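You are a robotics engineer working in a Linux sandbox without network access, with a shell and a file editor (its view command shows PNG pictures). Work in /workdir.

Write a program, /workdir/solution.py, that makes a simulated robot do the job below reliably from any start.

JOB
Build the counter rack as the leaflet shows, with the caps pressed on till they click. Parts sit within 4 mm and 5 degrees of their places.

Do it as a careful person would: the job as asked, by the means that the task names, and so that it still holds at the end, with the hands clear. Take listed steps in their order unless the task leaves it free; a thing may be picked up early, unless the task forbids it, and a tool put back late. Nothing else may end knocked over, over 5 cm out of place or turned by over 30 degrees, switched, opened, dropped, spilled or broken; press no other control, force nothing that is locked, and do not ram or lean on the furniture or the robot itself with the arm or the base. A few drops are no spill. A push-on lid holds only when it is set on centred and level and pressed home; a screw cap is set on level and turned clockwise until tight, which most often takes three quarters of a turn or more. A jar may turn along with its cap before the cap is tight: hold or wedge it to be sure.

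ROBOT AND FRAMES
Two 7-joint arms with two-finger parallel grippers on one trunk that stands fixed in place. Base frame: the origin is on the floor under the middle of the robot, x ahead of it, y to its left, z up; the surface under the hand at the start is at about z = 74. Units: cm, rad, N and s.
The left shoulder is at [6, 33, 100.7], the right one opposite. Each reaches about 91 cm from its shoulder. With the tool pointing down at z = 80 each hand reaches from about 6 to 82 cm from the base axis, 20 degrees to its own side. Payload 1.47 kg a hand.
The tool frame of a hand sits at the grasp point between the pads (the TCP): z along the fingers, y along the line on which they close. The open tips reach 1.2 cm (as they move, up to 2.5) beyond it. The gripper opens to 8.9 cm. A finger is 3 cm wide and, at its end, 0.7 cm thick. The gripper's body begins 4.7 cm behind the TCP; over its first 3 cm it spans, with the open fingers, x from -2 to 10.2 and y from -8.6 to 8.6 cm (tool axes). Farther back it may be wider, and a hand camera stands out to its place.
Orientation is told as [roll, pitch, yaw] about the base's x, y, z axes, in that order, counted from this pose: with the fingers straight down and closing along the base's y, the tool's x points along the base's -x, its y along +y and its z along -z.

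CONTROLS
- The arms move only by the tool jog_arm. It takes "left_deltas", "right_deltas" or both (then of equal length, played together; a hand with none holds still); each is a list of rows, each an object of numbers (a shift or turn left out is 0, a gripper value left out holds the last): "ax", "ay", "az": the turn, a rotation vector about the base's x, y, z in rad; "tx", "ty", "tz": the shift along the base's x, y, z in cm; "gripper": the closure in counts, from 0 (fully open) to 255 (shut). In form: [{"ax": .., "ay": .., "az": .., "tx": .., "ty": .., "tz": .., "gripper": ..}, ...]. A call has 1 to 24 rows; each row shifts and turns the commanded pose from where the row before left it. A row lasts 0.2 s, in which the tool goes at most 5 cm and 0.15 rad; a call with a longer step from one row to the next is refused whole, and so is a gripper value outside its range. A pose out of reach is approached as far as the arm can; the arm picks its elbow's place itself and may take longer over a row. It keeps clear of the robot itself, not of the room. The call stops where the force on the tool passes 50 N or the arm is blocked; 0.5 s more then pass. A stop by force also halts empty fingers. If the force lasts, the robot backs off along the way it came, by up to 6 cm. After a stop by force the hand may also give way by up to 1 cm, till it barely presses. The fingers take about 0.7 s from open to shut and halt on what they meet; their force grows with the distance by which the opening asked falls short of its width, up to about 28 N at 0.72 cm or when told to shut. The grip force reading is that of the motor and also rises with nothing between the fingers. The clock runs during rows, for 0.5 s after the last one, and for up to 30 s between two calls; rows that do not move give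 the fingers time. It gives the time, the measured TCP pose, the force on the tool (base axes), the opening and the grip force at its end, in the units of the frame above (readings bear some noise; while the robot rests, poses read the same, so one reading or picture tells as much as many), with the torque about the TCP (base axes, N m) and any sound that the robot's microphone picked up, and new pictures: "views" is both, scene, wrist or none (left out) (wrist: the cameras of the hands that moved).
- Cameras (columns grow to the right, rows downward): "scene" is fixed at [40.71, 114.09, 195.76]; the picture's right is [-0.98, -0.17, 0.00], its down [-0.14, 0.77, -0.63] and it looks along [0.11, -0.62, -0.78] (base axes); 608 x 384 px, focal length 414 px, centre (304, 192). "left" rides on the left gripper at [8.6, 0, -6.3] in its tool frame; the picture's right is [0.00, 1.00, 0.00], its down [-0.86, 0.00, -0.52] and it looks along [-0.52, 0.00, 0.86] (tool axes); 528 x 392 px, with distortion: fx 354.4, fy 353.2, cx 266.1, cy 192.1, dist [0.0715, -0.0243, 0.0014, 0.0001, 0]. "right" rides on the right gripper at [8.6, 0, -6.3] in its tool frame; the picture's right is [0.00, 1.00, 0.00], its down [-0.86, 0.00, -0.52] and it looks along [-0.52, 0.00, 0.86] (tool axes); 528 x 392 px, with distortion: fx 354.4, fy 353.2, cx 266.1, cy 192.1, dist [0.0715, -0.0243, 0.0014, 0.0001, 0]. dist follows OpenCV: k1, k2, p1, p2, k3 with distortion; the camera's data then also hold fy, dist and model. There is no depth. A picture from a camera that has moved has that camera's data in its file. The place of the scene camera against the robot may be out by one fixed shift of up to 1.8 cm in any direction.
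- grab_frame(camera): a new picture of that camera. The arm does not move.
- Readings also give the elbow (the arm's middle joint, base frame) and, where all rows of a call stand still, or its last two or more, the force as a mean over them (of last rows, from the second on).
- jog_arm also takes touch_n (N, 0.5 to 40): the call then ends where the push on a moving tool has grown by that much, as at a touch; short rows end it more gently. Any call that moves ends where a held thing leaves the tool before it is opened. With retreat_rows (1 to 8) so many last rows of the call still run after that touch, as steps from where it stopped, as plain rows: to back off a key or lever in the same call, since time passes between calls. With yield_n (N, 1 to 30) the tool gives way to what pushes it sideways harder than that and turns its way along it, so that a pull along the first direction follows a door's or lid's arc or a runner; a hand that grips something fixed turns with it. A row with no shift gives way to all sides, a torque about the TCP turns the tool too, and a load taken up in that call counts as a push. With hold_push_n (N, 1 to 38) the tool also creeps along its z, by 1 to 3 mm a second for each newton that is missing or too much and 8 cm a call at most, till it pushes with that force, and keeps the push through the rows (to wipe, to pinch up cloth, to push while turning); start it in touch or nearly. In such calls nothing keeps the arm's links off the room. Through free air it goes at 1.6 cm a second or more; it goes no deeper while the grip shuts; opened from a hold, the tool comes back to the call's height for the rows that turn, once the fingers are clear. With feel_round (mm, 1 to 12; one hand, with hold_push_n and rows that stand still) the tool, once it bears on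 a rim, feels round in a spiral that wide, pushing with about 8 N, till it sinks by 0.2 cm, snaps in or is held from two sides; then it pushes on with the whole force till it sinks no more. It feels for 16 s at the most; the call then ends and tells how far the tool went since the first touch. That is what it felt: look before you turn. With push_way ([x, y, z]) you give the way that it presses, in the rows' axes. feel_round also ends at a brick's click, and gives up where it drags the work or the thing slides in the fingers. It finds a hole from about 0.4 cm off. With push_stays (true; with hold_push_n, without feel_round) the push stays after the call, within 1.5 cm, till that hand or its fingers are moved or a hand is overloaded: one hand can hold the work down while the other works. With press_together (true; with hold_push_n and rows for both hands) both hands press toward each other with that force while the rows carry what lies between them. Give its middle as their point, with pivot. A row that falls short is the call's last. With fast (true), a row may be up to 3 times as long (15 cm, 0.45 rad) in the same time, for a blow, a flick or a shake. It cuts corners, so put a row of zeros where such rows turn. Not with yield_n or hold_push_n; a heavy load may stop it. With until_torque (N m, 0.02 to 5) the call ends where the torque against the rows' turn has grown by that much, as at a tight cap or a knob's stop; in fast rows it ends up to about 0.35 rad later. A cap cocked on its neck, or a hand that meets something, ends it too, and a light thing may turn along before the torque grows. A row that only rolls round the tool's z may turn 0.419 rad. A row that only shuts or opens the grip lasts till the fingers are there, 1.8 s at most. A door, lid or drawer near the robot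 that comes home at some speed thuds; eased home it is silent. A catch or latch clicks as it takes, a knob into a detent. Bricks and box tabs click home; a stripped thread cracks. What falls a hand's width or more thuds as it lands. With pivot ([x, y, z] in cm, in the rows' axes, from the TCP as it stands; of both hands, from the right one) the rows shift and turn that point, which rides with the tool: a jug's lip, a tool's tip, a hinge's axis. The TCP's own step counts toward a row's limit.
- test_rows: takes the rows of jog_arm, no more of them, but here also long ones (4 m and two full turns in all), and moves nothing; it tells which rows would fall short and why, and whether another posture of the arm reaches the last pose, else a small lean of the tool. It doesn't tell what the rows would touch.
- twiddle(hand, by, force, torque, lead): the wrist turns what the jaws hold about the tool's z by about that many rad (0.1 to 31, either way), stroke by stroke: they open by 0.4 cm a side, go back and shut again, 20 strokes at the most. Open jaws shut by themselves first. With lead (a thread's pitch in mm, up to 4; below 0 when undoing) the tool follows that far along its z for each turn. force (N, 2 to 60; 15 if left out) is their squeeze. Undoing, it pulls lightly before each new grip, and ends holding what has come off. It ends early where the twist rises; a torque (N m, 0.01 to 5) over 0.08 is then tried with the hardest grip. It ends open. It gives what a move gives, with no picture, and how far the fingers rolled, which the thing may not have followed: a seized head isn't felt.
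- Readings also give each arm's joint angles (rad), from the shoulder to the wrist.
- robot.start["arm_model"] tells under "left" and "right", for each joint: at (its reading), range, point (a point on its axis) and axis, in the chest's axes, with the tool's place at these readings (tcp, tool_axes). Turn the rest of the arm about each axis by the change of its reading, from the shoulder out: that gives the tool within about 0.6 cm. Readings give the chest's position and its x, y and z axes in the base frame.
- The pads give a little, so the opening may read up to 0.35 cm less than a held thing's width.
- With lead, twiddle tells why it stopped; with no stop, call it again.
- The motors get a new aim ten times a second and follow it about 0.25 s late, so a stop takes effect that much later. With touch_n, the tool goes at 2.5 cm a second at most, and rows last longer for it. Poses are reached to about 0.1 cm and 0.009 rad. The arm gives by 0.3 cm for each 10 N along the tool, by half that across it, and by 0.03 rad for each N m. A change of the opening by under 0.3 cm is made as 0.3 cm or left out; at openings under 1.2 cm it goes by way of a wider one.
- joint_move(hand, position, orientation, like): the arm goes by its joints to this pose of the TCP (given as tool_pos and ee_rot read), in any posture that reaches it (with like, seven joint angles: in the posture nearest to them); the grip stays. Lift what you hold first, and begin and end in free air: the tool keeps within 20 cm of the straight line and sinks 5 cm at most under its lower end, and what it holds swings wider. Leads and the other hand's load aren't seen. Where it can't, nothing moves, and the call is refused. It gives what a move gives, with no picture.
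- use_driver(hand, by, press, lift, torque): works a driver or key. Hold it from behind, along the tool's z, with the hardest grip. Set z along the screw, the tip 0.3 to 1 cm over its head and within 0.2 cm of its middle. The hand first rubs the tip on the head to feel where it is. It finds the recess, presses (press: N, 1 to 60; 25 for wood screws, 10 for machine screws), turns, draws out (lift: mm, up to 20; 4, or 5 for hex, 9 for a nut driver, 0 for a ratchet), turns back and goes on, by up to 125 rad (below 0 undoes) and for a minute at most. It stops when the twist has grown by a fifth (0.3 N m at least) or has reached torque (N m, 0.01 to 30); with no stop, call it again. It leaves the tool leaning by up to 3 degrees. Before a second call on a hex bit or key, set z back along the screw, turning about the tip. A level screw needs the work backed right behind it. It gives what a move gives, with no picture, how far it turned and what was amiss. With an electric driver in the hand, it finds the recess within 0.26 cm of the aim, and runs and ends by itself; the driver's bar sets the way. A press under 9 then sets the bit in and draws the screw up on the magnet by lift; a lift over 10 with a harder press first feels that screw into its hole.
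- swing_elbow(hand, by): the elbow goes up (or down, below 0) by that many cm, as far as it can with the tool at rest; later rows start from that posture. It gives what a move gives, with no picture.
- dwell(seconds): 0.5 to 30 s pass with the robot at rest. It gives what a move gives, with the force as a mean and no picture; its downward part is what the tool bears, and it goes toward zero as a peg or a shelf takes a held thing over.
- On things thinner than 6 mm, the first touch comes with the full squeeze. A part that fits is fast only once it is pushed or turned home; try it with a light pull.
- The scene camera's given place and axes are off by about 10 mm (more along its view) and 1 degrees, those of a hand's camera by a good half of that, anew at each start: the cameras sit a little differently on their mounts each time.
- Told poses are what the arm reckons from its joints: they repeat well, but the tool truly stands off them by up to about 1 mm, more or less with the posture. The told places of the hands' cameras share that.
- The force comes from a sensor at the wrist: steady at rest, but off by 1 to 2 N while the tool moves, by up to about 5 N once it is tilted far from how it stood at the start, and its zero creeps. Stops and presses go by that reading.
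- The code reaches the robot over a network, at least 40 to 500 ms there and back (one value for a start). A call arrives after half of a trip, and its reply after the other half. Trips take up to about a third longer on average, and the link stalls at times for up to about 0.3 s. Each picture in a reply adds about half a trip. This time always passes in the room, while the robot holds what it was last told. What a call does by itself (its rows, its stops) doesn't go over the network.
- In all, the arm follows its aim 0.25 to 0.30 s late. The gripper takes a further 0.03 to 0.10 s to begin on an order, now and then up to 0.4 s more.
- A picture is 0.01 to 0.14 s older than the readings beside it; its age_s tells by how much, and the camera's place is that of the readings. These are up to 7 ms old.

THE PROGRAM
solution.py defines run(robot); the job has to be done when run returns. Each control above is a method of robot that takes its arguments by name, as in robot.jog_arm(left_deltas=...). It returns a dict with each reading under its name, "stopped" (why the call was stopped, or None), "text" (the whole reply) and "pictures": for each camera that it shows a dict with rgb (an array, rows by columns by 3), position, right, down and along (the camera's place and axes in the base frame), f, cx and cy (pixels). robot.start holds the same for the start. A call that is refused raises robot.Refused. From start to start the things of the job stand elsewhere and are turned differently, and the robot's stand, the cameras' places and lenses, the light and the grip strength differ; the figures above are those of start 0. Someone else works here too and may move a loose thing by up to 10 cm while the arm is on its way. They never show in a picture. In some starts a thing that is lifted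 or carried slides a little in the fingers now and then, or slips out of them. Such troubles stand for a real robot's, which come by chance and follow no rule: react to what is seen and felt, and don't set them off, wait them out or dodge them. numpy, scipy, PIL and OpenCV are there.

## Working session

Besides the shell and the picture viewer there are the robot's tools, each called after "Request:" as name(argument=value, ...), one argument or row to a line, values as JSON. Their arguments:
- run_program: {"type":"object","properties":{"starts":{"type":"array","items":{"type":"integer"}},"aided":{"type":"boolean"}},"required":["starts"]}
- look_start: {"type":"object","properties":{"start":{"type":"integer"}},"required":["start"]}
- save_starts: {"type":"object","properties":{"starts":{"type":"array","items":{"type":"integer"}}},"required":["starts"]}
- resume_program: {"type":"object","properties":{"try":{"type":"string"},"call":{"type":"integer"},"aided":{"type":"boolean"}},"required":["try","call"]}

Start 0 reads:
t: 0.0
left_tool_pos: [42.61, 18.06, 105.96]
left_ee_rot: [0.0, 0.0, 0.0]
left_contact_force: [0.0, 0.0, 0.0]
left_torque: [0.0, 0.0, 0.0]
left_opening: 8.89
left_finger_force: 0.1
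left_joint angles: [0.682, -0.295, -0.253, 2.066, -0.075, 1.361, -2.686]
left_elbow: [3.99, 36.31, 130.18]
right_tool_pos: [41.03, -21.42, 105.83]
right_ee_rot: [0.0, -0.002, 0.0]
right_contact_force: [0.0, 0.0, 0.0]
right_torque: [0.0, 0.0, 0.0]
right_opening: 8.89
right_finger_force: 0.0
right_joint angles: [1.375, -0.6, -0.796, 2.129, -0.419, 1.468, -2.421]
right_elbow: [7.1, -47.0, 127.0]
chest position: [-0.01, 0.01, 100.71]
chest axes: [[1.0, -0.0002, 0.0], [0.0002, 1.0, 0.0], [0.0, 0.0, 1.0]]
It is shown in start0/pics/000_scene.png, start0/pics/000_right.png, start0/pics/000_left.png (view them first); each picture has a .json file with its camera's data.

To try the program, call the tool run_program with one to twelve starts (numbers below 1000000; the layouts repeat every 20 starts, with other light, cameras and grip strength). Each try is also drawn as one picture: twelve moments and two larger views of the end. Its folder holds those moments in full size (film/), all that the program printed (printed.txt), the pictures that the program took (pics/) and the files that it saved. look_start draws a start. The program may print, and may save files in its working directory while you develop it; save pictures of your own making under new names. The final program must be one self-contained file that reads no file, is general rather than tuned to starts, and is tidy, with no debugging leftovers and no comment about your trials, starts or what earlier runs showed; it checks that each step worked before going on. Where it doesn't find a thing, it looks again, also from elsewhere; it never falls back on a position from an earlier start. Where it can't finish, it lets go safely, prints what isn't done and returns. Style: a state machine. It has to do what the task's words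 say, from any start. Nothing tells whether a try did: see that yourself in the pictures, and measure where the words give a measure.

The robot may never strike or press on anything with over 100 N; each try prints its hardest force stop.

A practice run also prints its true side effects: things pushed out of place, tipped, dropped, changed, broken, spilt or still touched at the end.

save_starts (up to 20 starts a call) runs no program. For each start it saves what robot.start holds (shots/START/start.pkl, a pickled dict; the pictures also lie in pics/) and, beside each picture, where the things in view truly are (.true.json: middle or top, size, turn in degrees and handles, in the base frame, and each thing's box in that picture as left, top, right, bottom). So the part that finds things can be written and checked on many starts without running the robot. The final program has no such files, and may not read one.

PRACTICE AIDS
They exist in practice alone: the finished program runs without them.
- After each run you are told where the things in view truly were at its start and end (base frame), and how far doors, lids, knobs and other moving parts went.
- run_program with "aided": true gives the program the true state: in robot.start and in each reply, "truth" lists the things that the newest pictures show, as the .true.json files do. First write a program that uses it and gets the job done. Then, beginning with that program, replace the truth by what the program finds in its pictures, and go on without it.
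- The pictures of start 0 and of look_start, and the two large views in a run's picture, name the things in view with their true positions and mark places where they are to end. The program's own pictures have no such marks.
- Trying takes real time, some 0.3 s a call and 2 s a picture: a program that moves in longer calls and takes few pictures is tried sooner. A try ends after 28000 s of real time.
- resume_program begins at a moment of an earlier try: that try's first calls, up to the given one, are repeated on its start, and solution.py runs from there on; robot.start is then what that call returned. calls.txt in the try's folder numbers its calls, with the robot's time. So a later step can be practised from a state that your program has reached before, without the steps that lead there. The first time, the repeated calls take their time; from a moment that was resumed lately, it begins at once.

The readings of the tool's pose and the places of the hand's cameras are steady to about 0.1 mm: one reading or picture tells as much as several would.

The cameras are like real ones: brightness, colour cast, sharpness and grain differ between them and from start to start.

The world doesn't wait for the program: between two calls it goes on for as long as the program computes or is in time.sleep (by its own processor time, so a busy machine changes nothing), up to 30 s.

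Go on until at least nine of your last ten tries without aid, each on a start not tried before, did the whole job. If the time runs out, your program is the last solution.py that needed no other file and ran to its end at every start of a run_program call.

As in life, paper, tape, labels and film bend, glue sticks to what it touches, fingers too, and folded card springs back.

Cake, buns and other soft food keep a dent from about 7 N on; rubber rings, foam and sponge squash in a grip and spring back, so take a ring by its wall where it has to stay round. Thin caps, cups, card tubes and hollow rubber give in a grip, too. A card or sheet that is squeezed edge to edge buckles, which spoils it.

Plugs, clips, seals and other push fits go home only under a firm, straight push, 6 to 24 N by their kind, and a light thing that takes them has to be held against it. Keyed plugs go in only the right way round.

```bash
cd /workdir; ls -laR . | head -50; cat start0/pics/*.json; nproc; free -g; python3 --version
```

```text
.:
total 16
drwxr-xr-x  4 agent agent 4096 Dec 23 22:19 .
drwxr-xr-x 22 root  root  4096 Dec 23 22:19 ..
drwxr-xr-x  2 agent agent 4096 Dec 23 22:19 pics
drwxr-xr-x  3 agent agent 4096 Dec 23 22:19 start0

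./pics:
total 8
drwxr-xr-x 2 agent agent 4096 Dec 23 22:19 .
drwxr-xr-x 4 agent agent 4096 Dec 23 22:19 ..

./start0:
total 12
drwxr-xr-x 3 agent agent 4096 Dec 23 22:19 .
drwxr-xr-x 4 agent agent 4096 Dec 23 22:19 ..
drwxr-xr-x 2 agent agent 4096 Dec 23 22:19 pics

./start0/pics:
total 832
drwxr-xr-x 2 agent agent   4096 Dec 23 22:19 .
drwxr-xr-x 3 agent agent   4096 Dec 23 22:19 ..
-rw-r--r-- 1 agent agent    272 Jan  1  1970 000_left.json
-rw-r--r-- 1 agent agent 270747 Jan  1  1970 000_left.png
-rw-r--r-- 1 agent agent    274 Jan  1  1970 000_right.json
-rw-r--r-- 1 agent agent 227959 Jan  1  1970 000_right.png
-rw-r--r-- 1 agent agent    197 Jan  1  1970 000_scene.json
-rw-r--r-- 1 agent agent 326118 Jan  1  1970 000_scene.png
{"position": [33.94, 18.05, 112.23], "right": [0.0014, 1.0, 0.0001], "down": [0.8557, -0.0012, 0.5175], "along": [0.5175, -0.0006, -0.8557], "f": 354.4, "cx": 266.1, "cy": 192.1, "fy": 353.2, "dist": [0.0715, -0.0243, 0.0014, 0.0001, 0], "model": "radial", "age_s": 0.044}{"position": [32.23, -21.46, 112.15], "right": [0.0007, 1.0, -0.0011], "down": [0.8551, -0.0001, 0.5185], "along": [0.5185, -0.0013, -0.8551], "f": 354.4, "cx": 266.1, "cy": 192.1, "fy": 353.2, "dist": [0.0715, -0.0243, 0.0014, 0.0001, 0], "model": "radial", "age_s": 0.027}{"position": [40.71, 114.09, 195.76], "right": [-0.9846, -0.1746, 0.0], "down": [-0.136, 0.7667, -0.6274], "along": [0.1095, -0.6178, -0.7787], "f": 414.3, "cx": 304.0, "cy": 192.0, "age_s": 0.108}2
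               total        used        free      shared  buff/cache   available
Mem:               3           0           3           0           0           3
Swap:              0           0           0
Python 3.13.15
```

View /workdir/start0/pics/000_scene.png

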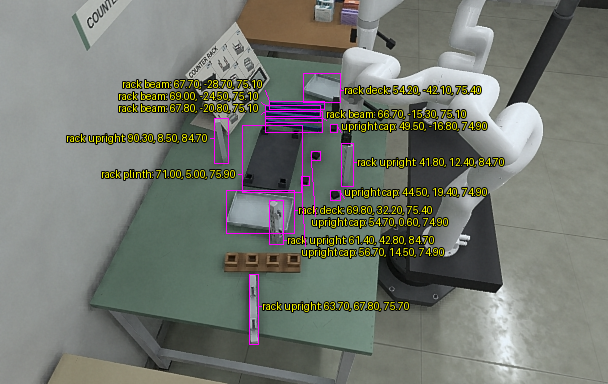

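View /workdir/start0/pics/000_left.png

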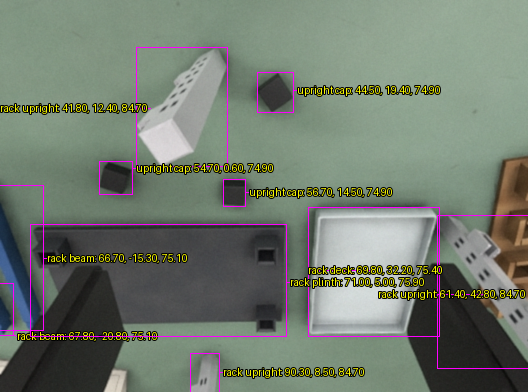

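View /workdir/start0/pics/000_right.png

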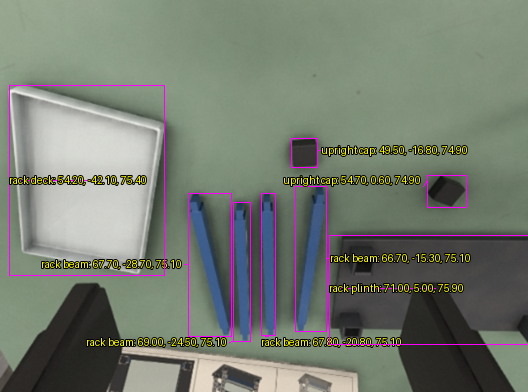

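Request:
save_starts(
  starts=[0,1,2,3,4,5,6,7,8,9,10,11,12,13,14,15,16,17,18,19],
)

```text
shots/0: start.pkl, pics/000_scene.true.json, pics/000_right.true.json, pics/000_left.true.json
shots/1: start.pkl, pics/000_scene.true.json, pics/000_right.true.json, pics/000_left.true.json
shots/2: start.pkl, pics/000_scene.true.json, pics/000_right.true.json, pics/000_left.true.json
shots/3: start.pkl, pics/000_scene.true.json, pics/000_right.true.json, pics/000_left.true.json
shots/4: start.pkl, pics/000_scene.true.json, pics/000_right.true.json, pics/000_left.true.json
shots/5: start.pkl, pics/000_scene.true.json, pics/000_right.true.json, pics/000_left.true.json
shots/6: start.pkl, pics/000_scene.true.json, pics/000_right.true.json, pics/000_left.true.json
shots/7: start.pkl, pics/000_scene.true.json, pics/000_right.true.json, pics/000_left.true.json
shots/8: start.pkl, pics/000_scene.true.json, pics/000_right.true.json, pics/000_left.true.json
shots/9: start.pkl, pics/000_scene.true.json, pics/000_right.true.json, pics/000_left.true.json
shots/10: start.pkl, pics/000_scene.true.json, pics/000_right.true.json, pics/000_left.true.json
shots/11: start.pkl, pics/000_scene.true.json, pics/000_right.true.json, pics/000_left.true.json
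shots/12: start.pkl, pics/000_scene.true.json, pics/000_right.true.json, pics/000_left.true.json
shots/13: start.pkl, pics/000_scene.true.json, pics/000_right.true.json, pics/000_left.true.json
shots/14: start.pkl, pics/000_scene.true.json, pics/000_right.true.json, pics/000_left.true.json
shots/15: start.pkl, pics/000_scene.true.json, pics/000_right.true.json, pics/000_left.true.json
shots/16: start.pkl, pics/000_scene.true.json, pics/000_right.true.json, pics/000_left.true.json
shots/17: start.pkl, pics/000_scene.true.json, pics/000_right.true.json, pics/000_left.true.json
shots/18: start.pkl, pics/000_scene.true.json, pics/000_right.true.json, pics/000_left.true.json
shots/19: start.pkl, pics/000_scene.true.json, pics/000_right.true.json, pics/000_left.true.json
```

```bash
cd /workdir; ls shots/0 shots/0/pics; cat shots/0/pics/000_scene.true.json; echo; python3 -c "
import pickle
d=pickle.load(open('shots/0/start.pkl','rb'))
for k,v in d.items():
    if k=='pictures':
        for c,p in v.items(): print(c,{a:(b if a!='rgb' else b.shape) for a,b in p.items()})
    else: print(k,':',v)
"
```

```text
shots/0:
pics
start.pkl

shots/0/pics:
000_left.json
000_left.png
000_left.true.json
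000_right.json
000_right.png
000_right.true.json
000_scene.json
000_scene.png
000_scene.true.json
{"time_s": 0.0, "things": [{"name": "rack upright", "centre": [61.4, 42.8, 84.7], "size": [3.4, 2.0, 21.5], "yaw": 154.0, "tilt": 0, "foot_top_z": [74.0, 95.5], "box": [269, 200, 283, 244]}, {"name": "rack beam", "centre": [66.7, -15.3, 75.1], "size": [24.8, 1.4, 2.2], "yaw": -3.0, "tilt": 0, "foot_top_z": [74.0, 76.2], "box": [265, 118, 322, 132]}, {"name": "rack upright", "centre": [41.8, 12.4, 84.7], "size": [3.4, 2.0, 21.5], "yaw": -64.0, "tilt": 0, "foot_top_z": [74.0, 95.5], "box": [341, 143, 353, 186]}, {"name": "rack beam", "centre": [67.8, -20.8, 75.1], "size": [24.8, 1.4, 2.2], "yaw": 1.0, "tilt": 0, "foot_top_z": [74.0, 76.2], "box": [265, 111, 322, 122]}, {"name": "rack upright", "centre": [63.7, 67.8, 75.7], "size": [3.4, 2.0, 21.5], "yaw": 78.0, "tilt": 90, "foot_top_z": [74.0, 77.4], "box": [249, 274, 258, 344]}, {"name": "rack beam", "centre": [69.0, -24.5, 75.1], "size": [24.8, 1.4, 2.2], "yaw": 0.0, "tilt": 0, "foot_top_z": [74.0, 76.2], "box": [265, 105, 320, 116]}, {"name": "rack upright", "centre": [90.3, 8.5, 84.7], "size": [3.4, 2.0, 21.5], "yaw": -64.0, "tilt": 0, "foot_top_z": [74.0, 95.5], "box": [214, 118, 228, 163]}, {"name": "rack beam", "centre": [67.7, -28.7, 75.1], "size": [24.8, 1.4, 2.2], "yaw": -174.0, "tilt": 0, "foot_top_z": [74.0, 76.2], "box": [269, 101, 324, 109]}, {"name": "rack deck", "centre": [69.8, 32.2, 75.4], "size": [21.6, 14.4, 2.8], "yaw": 1.0, "tilt": 0, "foot_top_z": [74.0, 76.8], "box": [226, 190, 294, 233]}, {"name": "rack deck", "centre": [54.2, -42.1, 75.4], "size": [21.6, 14.4, 2.8], "yaw": -16.0, "tilt": 0, "foot_top_z": [74.0, 76.8], "box": [303, 73, 340, 102]}, {"name": "upright cap", "centre": [54.7, 0.6, 74.9], "size":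 [2.7, 2.7, 1.8], "yaw": 67.0, "tilt": 0, "foot_top_z": [74.0, 75.8], "box": [311, 151, 320, 160]}, {"name": "upright cap", "centre": [44.5, 19.4, 74.9], "size": [2.7, 2.7, 1.8], "yaw": -55.0, "tilt": 0, "foot_top_z": [74.0, 75.8], "box": [330, 190, 340, 200]}, {"name": "upright cap", "centre": [49.5, -16.8, 74.9], "size": [2.7, 2.7, 1.8], "yaw": 4.0, "tilt": 0, "foot_top_z": [74.0, 75.8], "box": [330, 124, 337, 132]}, {"name": "upright cap", "centre": [56.7, 14.5, 74.9], "size": [2.7, 2.7, 1.8], "yaw": -92.0, "tilt": 0, "foot_top_z": [74.0, 75.8], "box": [301, 176, 309, 185]}, {"name": "rack plinth", "centre": [71.0, 5.0, 75.9], "size": [32.0, 18.0, 3.8], "yaw": -90.0, "tilt": 0, "foot_top_z": [74.0, 77.8], "box": [242, 125, 302, 192]}]}
stopped : None
text : t: 0.0
left_tool_pos: [42.61, 18.06, 105.96]
left_ee_rot: [0.0, 0.0, 0.0]
left_contact_force: [0.0, 0.0, 0.0]
left_torque: [0.0, 0.0, 0.0]
left_opening: 8.89
left_finger_force: 0.1
left_joint angles: [0.682, -0.295, -0.253, 2.066, -0.075, 1.361, -2.686]
left_elbow: [3.99, 36.31, 130.18]
right_tool_pos: [41.03, -21.42, 105.83]
right_ee_rot: [0.0, -0.002, 0.0]
right_contact_force: [0.0, 0.0, 0.0]
right_torque: [0.0, 0.0, 0.0]
right_opening: 8.89
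right_finger_force: 0.0
right_joint angles: [1.375, -0.6, -0.796, 2.129, -0.419, 1.468, -2.421]
right_elbow: [7.1, -47.0, 127.0]
chest position: [-0.01, 0.01, 100.71]
chest axes: [[1.0, -0.0002, 0.0], [0.0002, 1.0, 0.0], [0.0, 0.0, 1.0]]
t : 0.0
left_tool_pos : [42.61, 18.06, 105.96]
left_ee_rot : [0.0, 0.0, 0.0]
left_contact_force : [0.0, 0.0, 0.0]
left_torque : [0.0, 0.0, 0.0]
left_opening : 8.89
left_finger_force : 0.1
left_joint angles : [0.682, -0.295, -0.253, 2.066, -0.075, 1.361, -2.686]
left_elbow : [3.99, 36.31, 130.18]
right_tool_pos : [41.03, -21.42, 105.83]
right_ee_rot : [0.0, -0.002, 0.0]
right_contact_force : [0.0, 0.0, 0.0]
right_torque : [0.0, 0.0, 0.0]
right_opening : 8.89
right_finger_force : 0.0
right_joint angles : [1.375, -0.6, -0.796, 2.129, -0.419, 1.468, -2.421]
right_elbow : [7.1, -47.0, 127.0]
chest position : [-0.01, 0.01, 100.71]
chest axes : [[1.0, -0.0002, 0.0], [0.0002, 1.0, 0.0], [0.0, 0.0, 1.0]]
scene {'position': array([ 40.71, 114.09, 195.76]), 'right': array([-0.9846, -0.1746,  0.    ]), 'down': array([-0.136 ,  0.7667, -0.6274]), 'along': array([ 0.1095, -0.6178, -0.7787]), 'f': 414.3, 'cx': 304.0, 'cy': 192.0, 'age_s': 0.108, 'rgb': (384, 608, 3)}
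right {'position': array([ 32.23, -21.46, 112.15]), 'right': array([ 7.0e-04,  1.0e+00, -1.1e-03]), 'down': array([ 8.551e-01, -1.000e-04,  5.185e-01]), 'along': array([ 0.5185, -0.0013, -0.8551]), 'f': 354.4, 'cx': 266.1, 'cy': 192.1, 'fy': 353.2, 'dist': array([ 0.0715, -0.0243,  0.0014,  0.0001,  0.    ]), 'model': 'radial', 'age_s': 0.027, 'rgb': (392, 528, 3)}
left {'position': array([ 33.94,  18.05, 112.23]), 'right': array([1.4e-03, 1.0e+00, 1.0e-04]), 'down': array([ 0.8557, -0.0012,  0.5175]), 'along': array([ 5.175e-01, -6.000e-04, -8.557e-01]), 'f': 354.4, 'cx': 266.1, 'cy': 192.1, 'fy': 353.2, 'dist': array([ 0.0715, -0.0243,  0.0014,  0.0001,  0.    ]), 'model': 'radial', 'age_s': 0.044, 'rgb': (392, 528, 3)}
arm_model : {'left': {'at': [0.68207, -0.29426, -0.2529, 2.06664, -0.07435, 1.36118, -2.68676], 'range': [[-3.05433, 3.05433], [-2.02458, 2.05949], [-3.05433, 3.05433], [-0.05236, 3.15905], [-3.05433, 3.05433], [-1.65806, 3.10669], [-3.05433, 3.05433]], 'point': [[6.0, 33.0, 0.0], [6.0, 33.0, 0.0], [-0.6, 38.36, 28.04], [4.01, 36.31, 29.51], [35.79, 21.4, 29.94], [35.79, 21.4, 29.94], [42.62, 18.06, 20.24]], 'axis': [[0.0, 0.0, -1.0], [0.6304, 0.7763, 0.0], [0.2252, -0.1829, -0.957], [0.4244, 0.9025, -0.0726], [-0.8785, 0.4299, 0.2082], [0.4396, 0.8982, 0.0001], [0.0, -0.0001, 1.0]], 'slides': [False, False, False, False, False, False, False], 'tcp': [42.62, 18.06, 5.26], 'tool_axes': [[-1.0, 0.0003, 0.0], [0.0003, 1.0, 0.0001], [0.0, 0.0001, -1.0]]}, 'right': {'at': [1.37549, -0.60022, -0.79657, 2.12913, -0.4194, 1.46782, -2.4213], 'range': [[-3.05433, 3.05433], [-2.02458, 2.05949], [-3.05433, 3.05433], [-0.05236, 3.15905], [-3.05433, 3.05433], [-1.65806, 3.10669], [-3.05433, 3.05433]], 'point': [[6.0, -33.0, 0.0], [6.0, -33.0, 0.0], [2.79, -49.23, 24.18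], [7.06, -46.99, 26.25], [35.29, -26.41, 29.8], [35.29, -26.41, 29.8], [41.02, -21.4, 20.1]], 'axis': [[0.0, 0.0, 1.0], [-0.981, 0.194, 0.0], [-0.1096, -0.554, 0.8253], [-0.5714, 0.7144, 0.4038], [0.7478, 0.656, -0.1023], [-0.6595, 0.7517, -0.0014], [0.0013, -0.0007, -1.0]], 'slides': [False, False, False, False, False, False, False], 'tcp': [41.04, -21.41, 5.12], 'tool_axes': [[-1.0, 0.0001, -0.0013], [0.0001, 1.0, -0.0007], [0.0013, -0.0007, -1.0]]}}
```

```bash
cd /workdir; mkdir -p dev tmp; cat > dev/common.py <<'E'
import pickle, json, numpy as np, cv2
def load(s): return pickle.load(open(f'/workdir/shots/{s}/start.pkl','rb'))
def truth(s):
    out=[]
    for c in ['scene','left','right']:
        for t in json.load(open(f'/workdir/shots/{s}/pics/000_{c}.true.json'))['things']:
            if not any(o['name']==t['name'] and o['centre']==t['centre'] for o in out): out.append(t)
    return sorted(out,key=lambda t:t['name'])
def save(name,rgb): cv2.imwrite(f'/workdir/tmp/{name}.png',np.ascontiguousarray(rgb[...,::-1]))
E
python3 -c "
import sys; sys.path.insert(0,'dev')
from common import *
for s in range(20):
    d=load(s)
    print('---',s,d['left_tool_pos'],d['right_tool_pos'],d['chest position'],d['pictures']['scene']['position'])
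    T=truth(s)
    for n in sorted(set(t['name'] for t in T)):
        L=[t for t in T if t['name']==n]
        print('  ',n,set(tuple(t['size']) for t in L),' '.join('(%.0f,%.0f,%.1f y%d%s)'%(*t['centre'],t['yaw'],' T%d'%t['tilt'] if t['tilt'] else '') for t in L))
ims=[load(s)['pictures']['scene']['rgb'] for s in range(20)]
for k in range(4):
    L=ims[k*6:k*6+6]
    while len(L)<6: L.append(L[0]*0)
    save('sc%d'%k,np.vstack([np.hstack(L[i*2:i*2+2]) for i in range(3)]))
"
```

```text
--- 0 [42.61, 18.06, 105.96] [41.03, -21.42, 105.83] [-0.01, 0.01, 100.71] [ 40.71 114.09 195.76]
   rack beam {(24.8, 1.4, 2.2)} (67,-15,75.1 y-3) (68,-21,75.1 y1) (69,-24,75.1 y0) (68,-29,75.1 y-174)
   rack deck {(21.6, 14.4, 2.8)} (70,32,75.4 y1) (54,-42,75.4 y-16)
   rack plinth {(32.0, 18.0, 3.8)} (71,5,75.9 y-90)
   rack upright {(3.4, 2.0, 21.5)} (61,43,84.7 y154) (42,12,84.7 y-64) (64,68,75.7 y78 T90) (90,8,84.7 y-64)
   upright cap {(2.7, 2.7, 1.8)} (55,1,74.9 y67) (44,19,74.9 y-55) (50,-17,74.9 y4) (57,14,74.9 y-92)
--- 1 [41.43, 20.64, 108.91] [41.16, -21.07, 109.16] [0.0, -0.0, 100.71] [ 39.52 -95.02 145.06]
   rack beam {(24.8, 1.4, 2.2)} (38,-3,75.1 y-7) (70,-24,75.1 y11) (64,-29,75.1 y0) (61,-34,75.1 y-8)
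   rack deck {(21.6, 14.4, 2.8)} (68,28,75.4 y2) (63,-51,75.4 y-154)
   rack upright {(3.4, 2.0, 21.5)} (75,53,84.7 y-8) (84,16,84.7 y126) (74,29,77.8 y-178 T90) (65,53,84.7 y-45)
   upright cap {(2.7, 2.7, 1.8)} (48,4,74.9 y114) (83,10,74.9 y-126) (43,-27,74.9 y75) (52,14,74.9 y54)
--- 2 [40.89, 21.71, 107.24] [37.82, -9.83, 106.24] [0.0, 0.01, 100.7] [ 32.32 -84.63 154.32]
   rack beam {(24.8, 1.4, 2.2)} (66,-20,75.1 y6) (36,-12,75.1 y-85) (65,-25,75.1 y-1) (56,-31,75.1 y-3)
   rack deck {(21.6, 14.4, 2.8)} (65,31,75.4 y-6) (46,-48,75.4 y44)
   rack plinth {(32.0, 18.0, 3.8)} (66,5,75.9 y-90)
   rack upright {(3.4, 2.0, 21.5)} (82,33,84.7 y-22) (48,32,84.7 y-95) (80,40,84.7 y111) (58,35,77.8 y164 T90)
   upright cap {(2.7, 2.7, 1.8)} (42,47,74.9 y127) (52,4,74.9 y-161) (49,14,74.9 y159) (85,9,74.9 y-180)
--- 3 [43.67, 15.33, 107.05] [39.18, -24.61, 105.48] [0.0, -0.01, 100.72] [ 44.11 -73.3  169.38]
   rack beam {(24.8, 1.4, 2.2)} (70,-21,75.1 y2) (69,-26,75.1 y3) (65,-31,75.1 y2) (71,-36,75.1 y-1)
   rack deck {(21.6, 14.4, 2.8)} (76,27,75.4 y6) (66,-50,75.4 y-156)
   rack plinth {(32.0, 18.0, 3.8)} (71,0,75.9 y-90)
   rack upright {(3.4, 2.0, 21.5)} (56,15,84.7 y145) (81,50,84.7 y31) (41,38,84.7 y-152) (57,31,84.7 y40)
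   upright cap {(2.7, 2.7, 1.8)} (87,2,74.9 y-120) (56,-0,74.9 y175) (55,-7,74.9 y-9) (51,-2,74.9 y-1)
--- 4 [36.38, 14.61, 108.88] [42.4, -18.62, 102.71] [-0.0, 0.01, 100.69] [   9.31 -119.39  168.52]
   rack beam {(24.8, 1.4, 2.2)} (58,-30,75.1 y-1) (64,-36,75.1 y-1) (63,-40,75.1 y2) (60,-44,75.1 y-1)
   rack deck {(21.6, 14.4, 2.8)} (74,16,75.4 y2) (52,-56,75.4 y178)
   rack plinth {(32.0, 18.0, 3.8)} (66,-10,75.9 y-90)
   rack upright {(3.4, 2.0, 21.5)} (85,40,84.7 y102) (37,13,84.7 y-73) (52,41,84.7 y-82) (44,26,84.7 y-139)
   upright cap {(2.7, 2.7, 1.8)} (46,8,74.9 y121) (85,-17,74.9 y170) (52,1,74.9 y-80) (50,-12,74.9 y-171)
--- 5 [32.94, 21.14, 112.7] [37.44, -11.44, 110.25] [-0.0, -0.02, 100.69] [  7.09  86.83 158.31]
   rack beam {(24.8, 1.4, 2.2)} (64,-20,75.1 y1) (64,-25,75.1 y-7) (57,-30,75.1 y1) (55,-36,75.1 y-175)
   rack deck {(21.6, 14.4, 2.8)} (68,26,75.4 y-1) (64,-52,75.4 y123)
   rack upright {(3.4, 2.0, 21.5)} (46,49,84.7 y130) (89,31,84.7 y-83) (92,48,84.7 y81) (60,63,75.7 y90 T90)
   upright cap {(2.7, 2.7, 1.8)} (46,-17,74.9 y-40) (51,34,74.9 y-39) (54,24,74.9 y-173) (43,2,74.9 y-87)
--- 6 [40.26, 22.76, 109.84] [42.44, -18.39, 104.0] [-0.01, -0.01, 100.7] [ 20.13 -84.57 146.54]
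   rack beam {(24.8, 1.4, 2.2)} (68,-16,75.1 y3) (65,-20,75.1 y0) (64,-24,75.1 y0) (59,-30,75.1 y-178)
   rack deck {(21.6, 14.4, 2.8)} (64,32,75.4 y-6) (49,-47,75.4 y-74)
   rack plinth {(32.0, 18.0, 3.8)} (66,5,75.9 y-90)
   rack upright {(3.4, 2.0, 21.5)} (91,20,84.7 y-24) (85,45,84.7 y25) (86,38,84.7 y28) (45,34,84.7 y51)
   upright cap {(2.7, 2.7, 1.8)} (47,15,74.9 y148) (48,27,74.9 y-137) (40,20,74.9 y-177) (48,5,74.9 y-86)
--- 7 [44.82, 11.55, 105.95] [34.25, -18.92, 112.63] [0.01, 0.0, 100.71] [ 24.09 -95.56 145.8 ]
   rack beam {(24.8, 1.4, 2.2)} (65,-29,75.1 y4) (68,-35,75.1 y-8) (64,-41,75.1 y1) (64,-45,75.1 y1)
   rack deck {(21.6, 14.4, 2.8)} (61,16,75.4 y-4) (61,-60,75.4 y-118)
   rack plinth {(32.0, 18.0, 3.8)} (66,-10,75.9 y-90)
   rack upright {(3.4, 2.0, 21.5)} (72,44,84.7 y122) (52,40,84.7 y90) (57,27,84.7 y96) (92,29,84.7 y138)
   upright cap {(2.7, 2.7, 1.8)} (85,-4,74.9 y122) (53,-6,74.9 y24) (36,-17,74.9 y37) (50,-22,74.9 y157)
   upright holder {(7.0, 25.0, 3.0)} (66,33,75.5 y-90)
--- 8 [43.85, 14.8, 101.87] [43.08, -16.94, 106.23] [0.0, 0.01, 100.7] [  43.78 -102.58  146.88]
   rack beam {(24.8, 1.4, 2.2)} (63,-26,75.1 y0) (59,-30,75.1 y0) (50,-44,75.1 y-178) (60,-39,75.1 y-1)
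   rack deck {(21.6, 14.4, 2.8)} (60,24,75.4 y2) (68,-60,75.4 y21)
   rack plinth {(32.0, 18.0, 3.8)} (66,-5,75.9 y-90)
   rack upright {(3.4, 2.0, 21.5)} (72,46,84.7 y129) (62,42,85.5 y73) (82,14,84.7 y151) (75,37,84.7 y162)
   upright cap {(2.7, 2.7, 1.8)} (39,-11,74.9 y-74) (86,-1,74.9 y63) (48,-15,74.9 y-37) (40,-20,74.9 y-104)
   upright holder {(7.0, 25.0, 3.0)} (54,42,75.5 y-110)
--- 9 [40.5, 22.41, 102.75] [37.91, -9.93, 112.39] [-0.01, 0.01, 100.68] [ 29.22 119.11 169.53]
   rack beam {(24.8, 1.4, 2.2)} (62,-10,75.1 y-1) (63,-15,75.1 y-1) (64,-20,75.1 y0) (62,-24,75.1 y-2)
   rack deck {(21.6, 14.4, 2.8)} (80,38,75.4 y6) (62,-40,75.4 y52)
   rack plinth {(32.0, 18.0, 3.8)} (66,10,75.9 y-90)
   rack upright {(3.4, 2.0, 21.5)} (91,50,84.7 y93) (42,59,84.7 y124) (61,64,84.7 y-10) (59,36,84.7 y106)
   upright cap {(2.7, 2.7, 1.8)} (53,13,74.9 y173) (52,1,74.9 y-122) (45,25,74.9 y52) (43,-13,74.9 y122)
--- 10 [42.62, 18.01, 103.62] [37.3, -11.9, 110.12] [-0.0, 0.0, 100.69] [ 29.59 -69.65 173.88]
   rack beam {(24.8, 1.4, 2.2)} (61,-20,75.1 y8) (64,-25,75.1 y0) (52,-29,75.1 y-175) (59,-35,75.1 y6)
   rack deck {(21.6, 14.4, 2.8)} (90,24,75.4 y-12) (61,-50,75.4 y-157)
   rack plinth {(32.0, 18.0, 3.8)} (66,0,75.9 y-90)
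   rack upright {(3.4, 2.0, 21.5)} (59,52,84.7 y-71) (70,51,84.7 y131) (85,37,84.7 y-41) (65,28,84.7 y-89)
   upright cap {(2.7, 2.7, 1.8)} (40,-8,74.9 y138) (57,27,74.9 y-5) (49,0,74.9 y28) (41,11,74.9 y-26)
   upright holder {(7.0, 25.0, 3.0)} (66,43,75.5 y-90)
--- 11 [45.08, 10.61, 103.28] [40.47, -22.46, 110.33] [0.01, 0.0, 100.69] [ 17.59 -85.98 141.96]
   rack beam {(24.8, 1.4, 2.2)} (65,-17,75.1 y0) (64,-21,75.1 y4) (41,-2,75.1 y59) (61,-32,75.1 y-3)
   rack deck {(21.6, 14.4, 2.8)} (75,33,75.4 y-1) (64,-44,75.4 y9)
   rack plinth {(32.0, 18.0, 3.8)} (66,5,75.9 y-90)
   rack upright {(3.4, 2.0, 21.5)} (43,31,84.7 y26) (49,19,84.7 y84) (91,40,84.7 y36) (38,22,84.7 y-131)
   upright cap {(2.7, 2.7, 1.8)} (58,41,74.9 y71) (49,32,74.9 y-98) (41,-25,74.9 y-167) (45,12,74.9 y154)
--- 12 [41.56, 33.51, 101.78] [39.97, -54.2, 107.67] [-0.01, 0.01, 100.69] [ 19.7  -42.77 181.  ]
   rack beam {(24.8, 1.4, 2.2)} (70,-11,75.1 y-4) (69,-15,75.1 y0) (68,-19,75.1 y-3) (71,-24,75.1 y2)
   rack deck {(21.6, 14.4, 2.8)} (71,37,75.4 y1) (66,-44,75.4 y153)
   rack upright {(3.4, 2.0, 21.5)} (54,58,84.7 y-50) (88,25,84.7 y136) (47,34,84.7 y-107) (75,62,84.7 y92)
   upright cap {(2.7, 2.7, 1.8)} (56,24,74.9 y-134) (45,14,74.9 y39) (50,3,74.9 y-83) (54,12,74.9 y58)
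   upright holder {(7.0, 25.0, 3.0)} (70,53,75.5 y-90)
--- 13 [41.99, 19.25, 108.66] [36.7, -13.66, 110.89] [0.0, 0.03, 100.69] [  49.49 -124.68  172.72]
   rack beam {(24.8, 1.4, 2.2)} (42,-32,75.1 y-80) (64,-35,75.1 y0) (64,-40,75.1 y-5) (63,-46,75.1 y-6)
   rack deck {(21.6, 14.4, 2.8)} (69,19,75.4 y9) (51,-59,75.4 y176)
   rack upright {(3.4, 2.0, 21.5)} (50,41,84.7 y-125) (87,27,84.7 y178) (32,2,84.7 y-145) (68,45,84.7 y19)
   upright cap {(2.7, 2.7, 1.8)} (62,-31,74.9 y96) (49,10,74.9 y143) (39,12,74.9 y-81) (42,1,74.9 y88)
   upright holder {(7.0, 25.0, 3.0)} (66,33,75.5 y-90)
--- 14 [33.74, 61.9, 110.34] [44.53, -12.63, 104.01] [0.01, 0.01, 100.68] [ 13.32 -83.26 154.4 ]
   rack beam {(24.8, 1.4, 2.2)} (72,-19,75.1 y3) (63,-24,75.1 y3) (68,-28,75.1 y0) (71,-34,75.1 y-173)
   rack deck {(21.6, 14.4, 2.8)} (63,28,75.4 y-1) (71,-49,75.4 y-20)
   rack plinth {(32.0, 18.0, 3.8)} (66,0,75.9 y-90)
   rack upright {(3.4, 2.0, 21.5)} (42,47,84.7 y-163) (80,32,84.7 y-22) (88,28,84.7 y-9) (63,35,77.1 y89 T91)
   upright cap {(2.7, 2.7, 1.8)} (50,0,74.9 y-130) (43,8,74.9 y85) (37,8,74.9 y78) (42,-6,74.9 y122)
--- 15 [37.75, 10.32, 106.17] [34.33, -18.91, 111.05] [-0.0, -0.01, 100.7] [ 32.49 -91.81 154.52]
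   rack beam {(24.8, 1.4, 2.2)} (55,-20,75.1 y-170) (64,-25,75.1 y0) (58,-29,75.1 y-173) (57,-35,75.1 y0)
   rack deck {(21.6, 14.4, 2.8)} (64,25,75.4 y2) (67,-52,75.4 y-171)
   rack plinth {(32.0, 18.0, 3.8)} (66,0,75.9 y-90)
   rack upright {(3.4, 2.0, 21.5)} (38,12,84.7 y66) (78,27,75.0 y4 T90) (56,55,75.7 y92 T90) (70,51,84.7 y-80)
   upright cap {(2.7, 2.7, 1.8)} (49,-6,74.9 y-157) (38,-11,74.9 y177) (43,0,74.9 y111) (49,8,74.9 y55)
--- 16 [43.25, 16.52, 103.68] [36.36, -14.63, 110.9] [-0.02, -0.02, 100.68] [  23.42 -119.41  167.56]
   rack beam {(24.8, 1.4, 2.2)} (65,-20,75.1 y1) (71,-27,75.1 y168) (39,-28,75.1 y119) (66,-34,75.1 y-1)
   rack deck {(21.6, 14.4, 2.8)} (65,27,75.4 y9) (67,-50,75.4 y81)
   rack plinth {(32.0, 18.0, 3.8)} (66,0,75.9 y-90)
   rack upright {(3.4, 2.0, 21.5)} (87,52,84.7 y17) (69,50,84.7 y159) (33,15,84.7 y-45) (58,50,84.7 y-158)
   upright cap {(2.7, 2.7, 1.8)} (83,-2,74.9 y134) (49,25,74.9 y-9) (49,-1,74.9 y104) (47,11,74.9 y70)
   upright holder {(7.0, 25.0, 3.0)} (66,43,75.5 y-90)
--- 17 [36.96, 12.89, 110.5] [42.64, -17.95, 103.42] [-0.01, 0.02, 100.69] [ 13.81  83.38 145.99]
   rack beam {(24.8, 1.4, 2.2)} (72,-24,75.1 y-2) (69,-32,75.1 y-1) (64,-36,75.1 y0) (69,-41,75.1 y-9)
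   rack deck {(21.6, 14.4, 2.8)} (71,20,75.4 y2) (62,-55,75.4 y-1)
   rack plinth {(32.0, 18.0, 3.8)} (71,-5,75.9 y-90)
   rack upright {(3.4, 2.0, 21.5)} (74,46,84.7 y44) (46,33,84.7 y-158) (61,54,75.0 y2 T90) (86,33,84.7 y17)
   upright cap {(2.7, 2.7, 1.8)} (85,-10,74.9 y-178) (58,-16,74.9 y28) (40,10,74.9 y33) (51,-27,74.9 y12)
--- 18 [35.91, 15.58, 109.78] [40.56, -22.26, 107.84] [0.0, -0.01, 100.69] [ 25.99 -92.65 150.32]
   rack beam {(24.8, 1.4, 2.2)} (48,-18,75.1 y-91) (64,-26,75.1 y3) (82,-6,75.1 y73) (65,-31,75.1 y-2)
   rack deck {(21.6, 14.4, 2.8)} (65,29,75.4 y-178) (55,-52,75.4 y67)
   rack upright {(3.4, 2.0, 21.5)} (35,40,84.7 y-49) (91,38,84.7 y-8) (54,53,84.7 y73) (72,53,84.7 y179)
   upright cap {(2.7, 2.7, 1.8)} (50,2,74.9 y134) (79,16,74.9 y117) (68,-21,74.9 y22) (53,-11,74.9 y-128)
--- 19 [41.31, 20.84, 107.9] [35.8, -15.75, 111.84] [0.0, 0.01, 100.69] [  7.57 -97.38 194.46]
   rack beam {(24.8, 1.4, 2.2)} (83,-5,75.1 y-105) (44,-4,75.1 y-86) (71,-24,75.1 y175) (66,-32,75.1 y5)
   rack deck {(21.6, 14.4, 2.8)} (69,31,75.4 y177) (73,-48,75.4 y47)
   rack plinth {(32.0, 18.0, 3.8)} (66,5,75.9 y-90)
   rack upright {(3.4, 2.0, 21.5)} (71,46,85.5 y95) (57,46,85.5 y40) (44,41,84.7 y-157) (83,52,84.7 y106)
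   upright cap {(2.7, 2.7, 1.8)} (50,20,74.9 y-82) (80,17,74.9 y-80) (37,-22,74.9 y-172) (52,2,74.9 y148)
```

View /workdir/tmp/sc0.png

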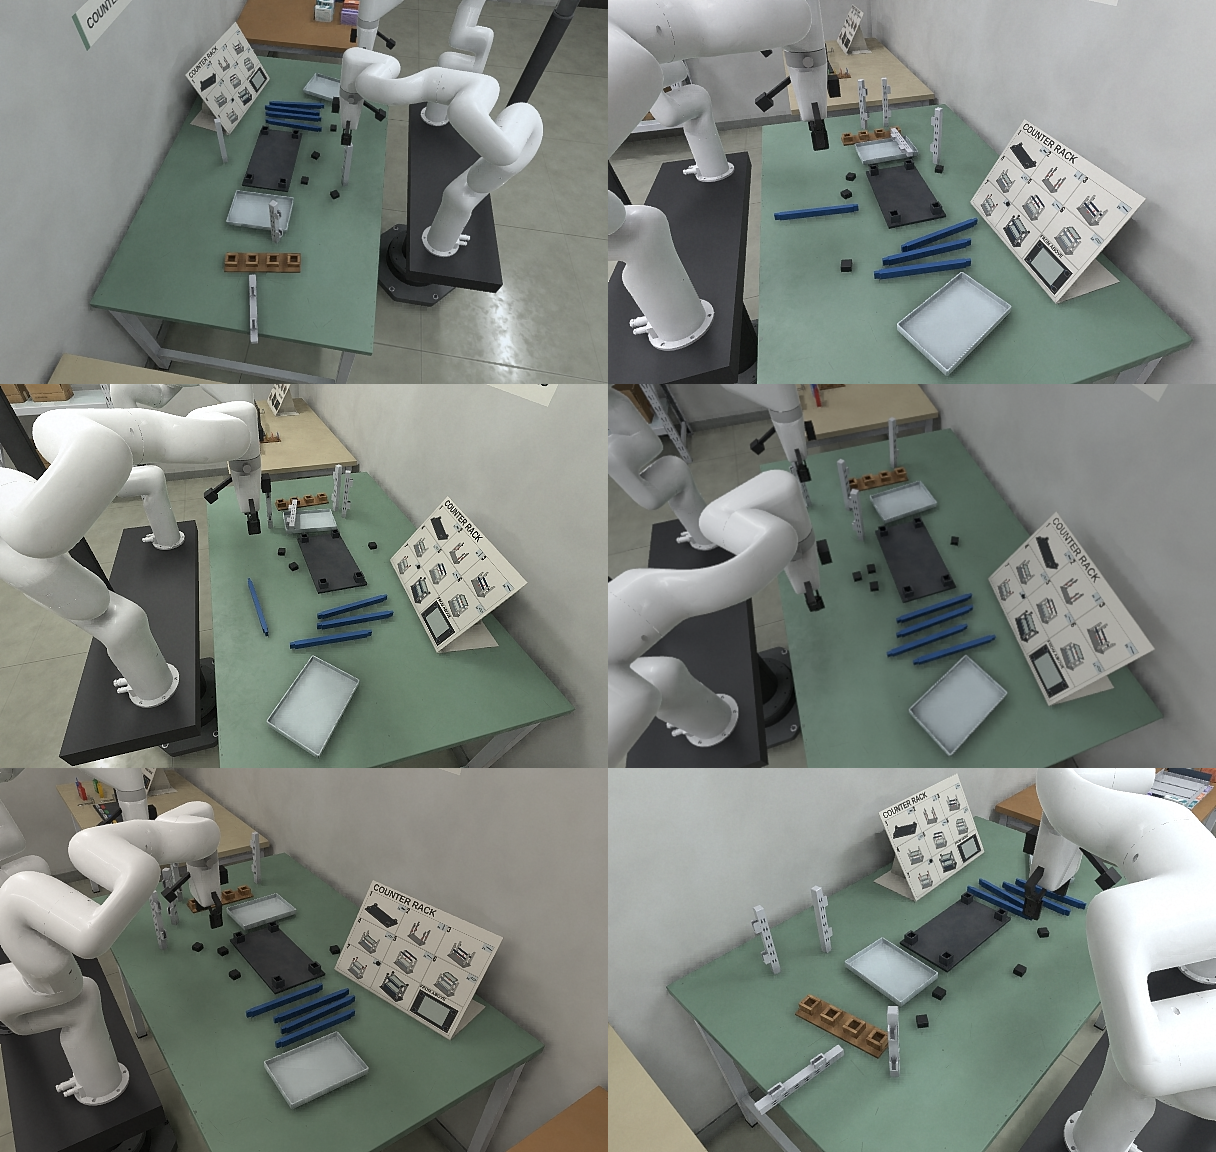

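View /workdir/tmp/sc1.png

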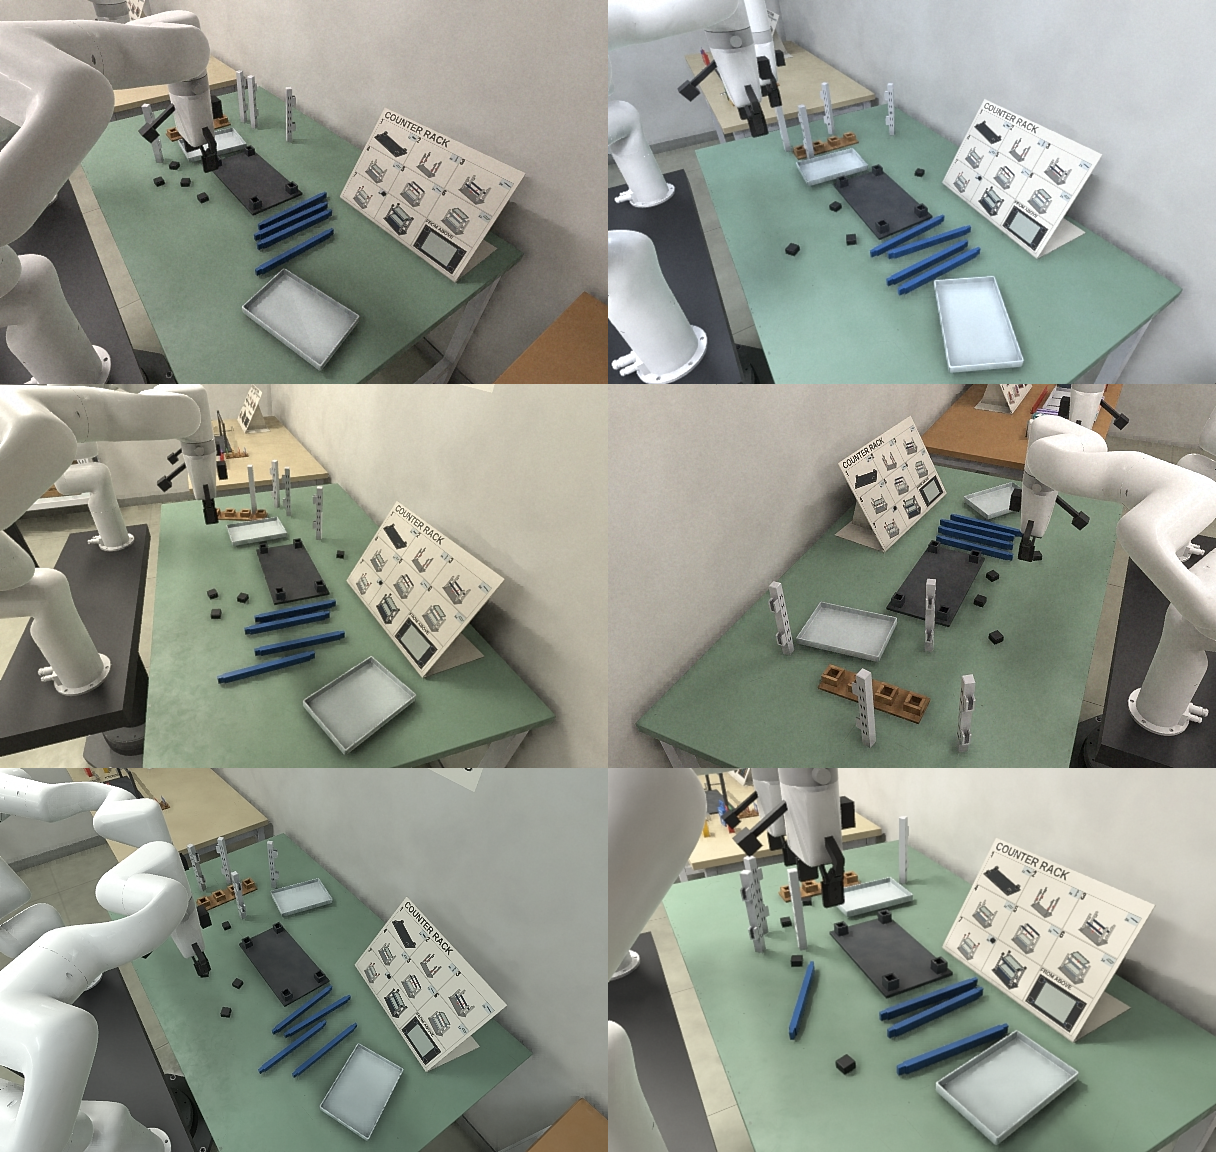

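View /workdir/tmp/sc2.png

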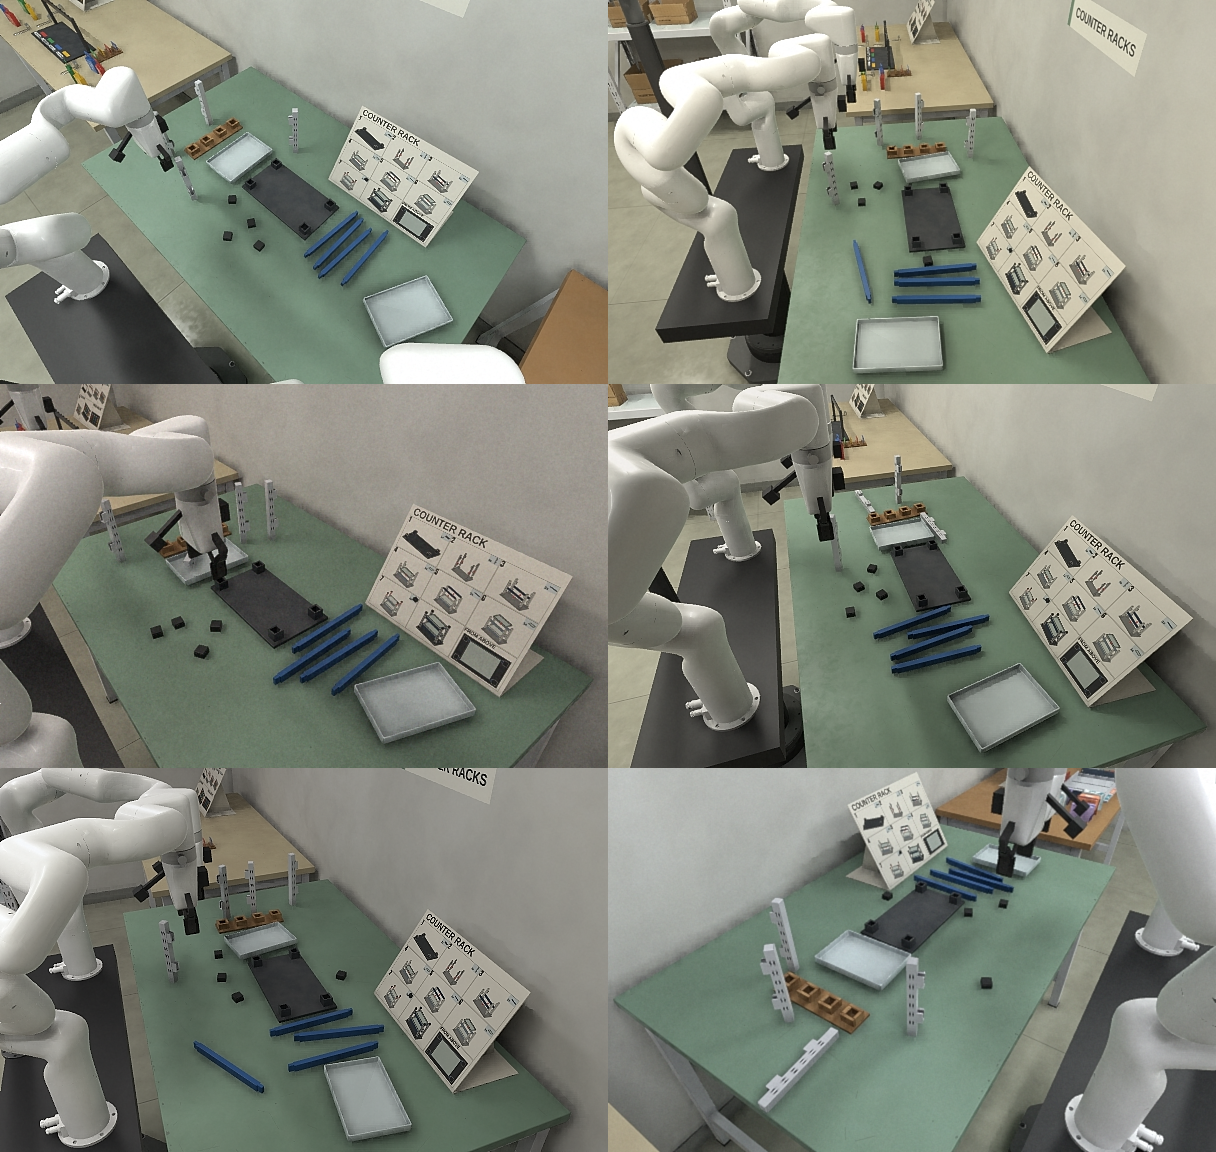

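```bash
cd /workdir; cat > dev/base.py <<'E'
import numpy as np, cv2, time, pickle, os, sys
from scipy.spatial.transform import Rotation as Rot
R0=np.diag([-1.,1.,-1.])
def rot_of(rpy): return Rot.from_euler('xyz',rpy).as_matrix()@R0
def rz(a): return Rot.from_rotvec([0,0,a]).as_matrix()
def ry(a): return Rot.from_rotvec([0,a,0]).as_matrix()
def rx(a): return Rot.from_rotvec([a,0,0]).as_matrix()
class B:
    def __init__(s,robot):
        s.r=robot; s.last=robot.start
    def pose(s,h): return np.array(s.last[h+'_tool_pos']),rot_of(s.last[h+'_ee_rot'])
    def rows(s,p0,Ra,p,R,step=4.5,astep=0.14,grip=None):
        d=np.array(p)-p0; w=Rot.from_matrix(R@Ra.T).as_rotvec()
        n=max(1,int(np.ceil(max(np.linalg.norm(d)/step,np.linalg.norm(w)/astep))))
        row=dict(tx=d[0]/n,ty=d[1]/n,tz=d[2]/n,ax=w[0]/n,ay=w[1]/n,az=w[2]/n)
        row={k:float(v) for k,v in row.items()}
        if grip is not None: row['gripper']=grip
        return [row]*n
    def go(s,h,p,R=None,views='none',grip=None,step=4.5,**kw):
        p0,Ra=s.pose(h)
        if R is None: R=Ra
        rows=s.rows(p0,Ra,p,R,grip=grip,step=step)
        while rows:
            c,rows=rows[:24],rows[24:]
            s.last=s.r.jog_arm(**{h+'_deltas':c},views=views if not rows else 'none',**kw)
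            if s.last['stopped']: print('STOP',s.last['stopped']); break
        p1,R1=s.pose(h)
        print(h,'go',np.round(p,2),'err',np.round(p1-p,2),round(float(np.linalg.norm(Rot.from_matrix(R1@R.T).as_rotvec())),3),'F',s.last[h+'_contact_force'],'t',s.last['t'])
        return s.last
E
cat dev/base.py > solution.py; cat >> solution.py <<'E'
def run(robot):
    print(os.getcwd(), os.listdir('.'), sys.version, cv2.__version__, np.__version__)
    print([a for a in dir(robot) if not a.startswith('_')])
    b=B(robot)
    print(robot.start.get('truth'))
    r=b.go('right',[70,-25,105],ry(-0.3)@R0,views='wrist')
    print(r['text'])
    r=b.go('right',[80,-20,100],ry(-0.45)@R0,views='both')
    r=robot.test_rows(right_deltas=[dict(tx=40.)])
    print(r)
    r=robot.grab_frame(camera='right')
    print({k:v for k,v in r.items() if k!='pictures'})
E
```

```text
(no output)
```

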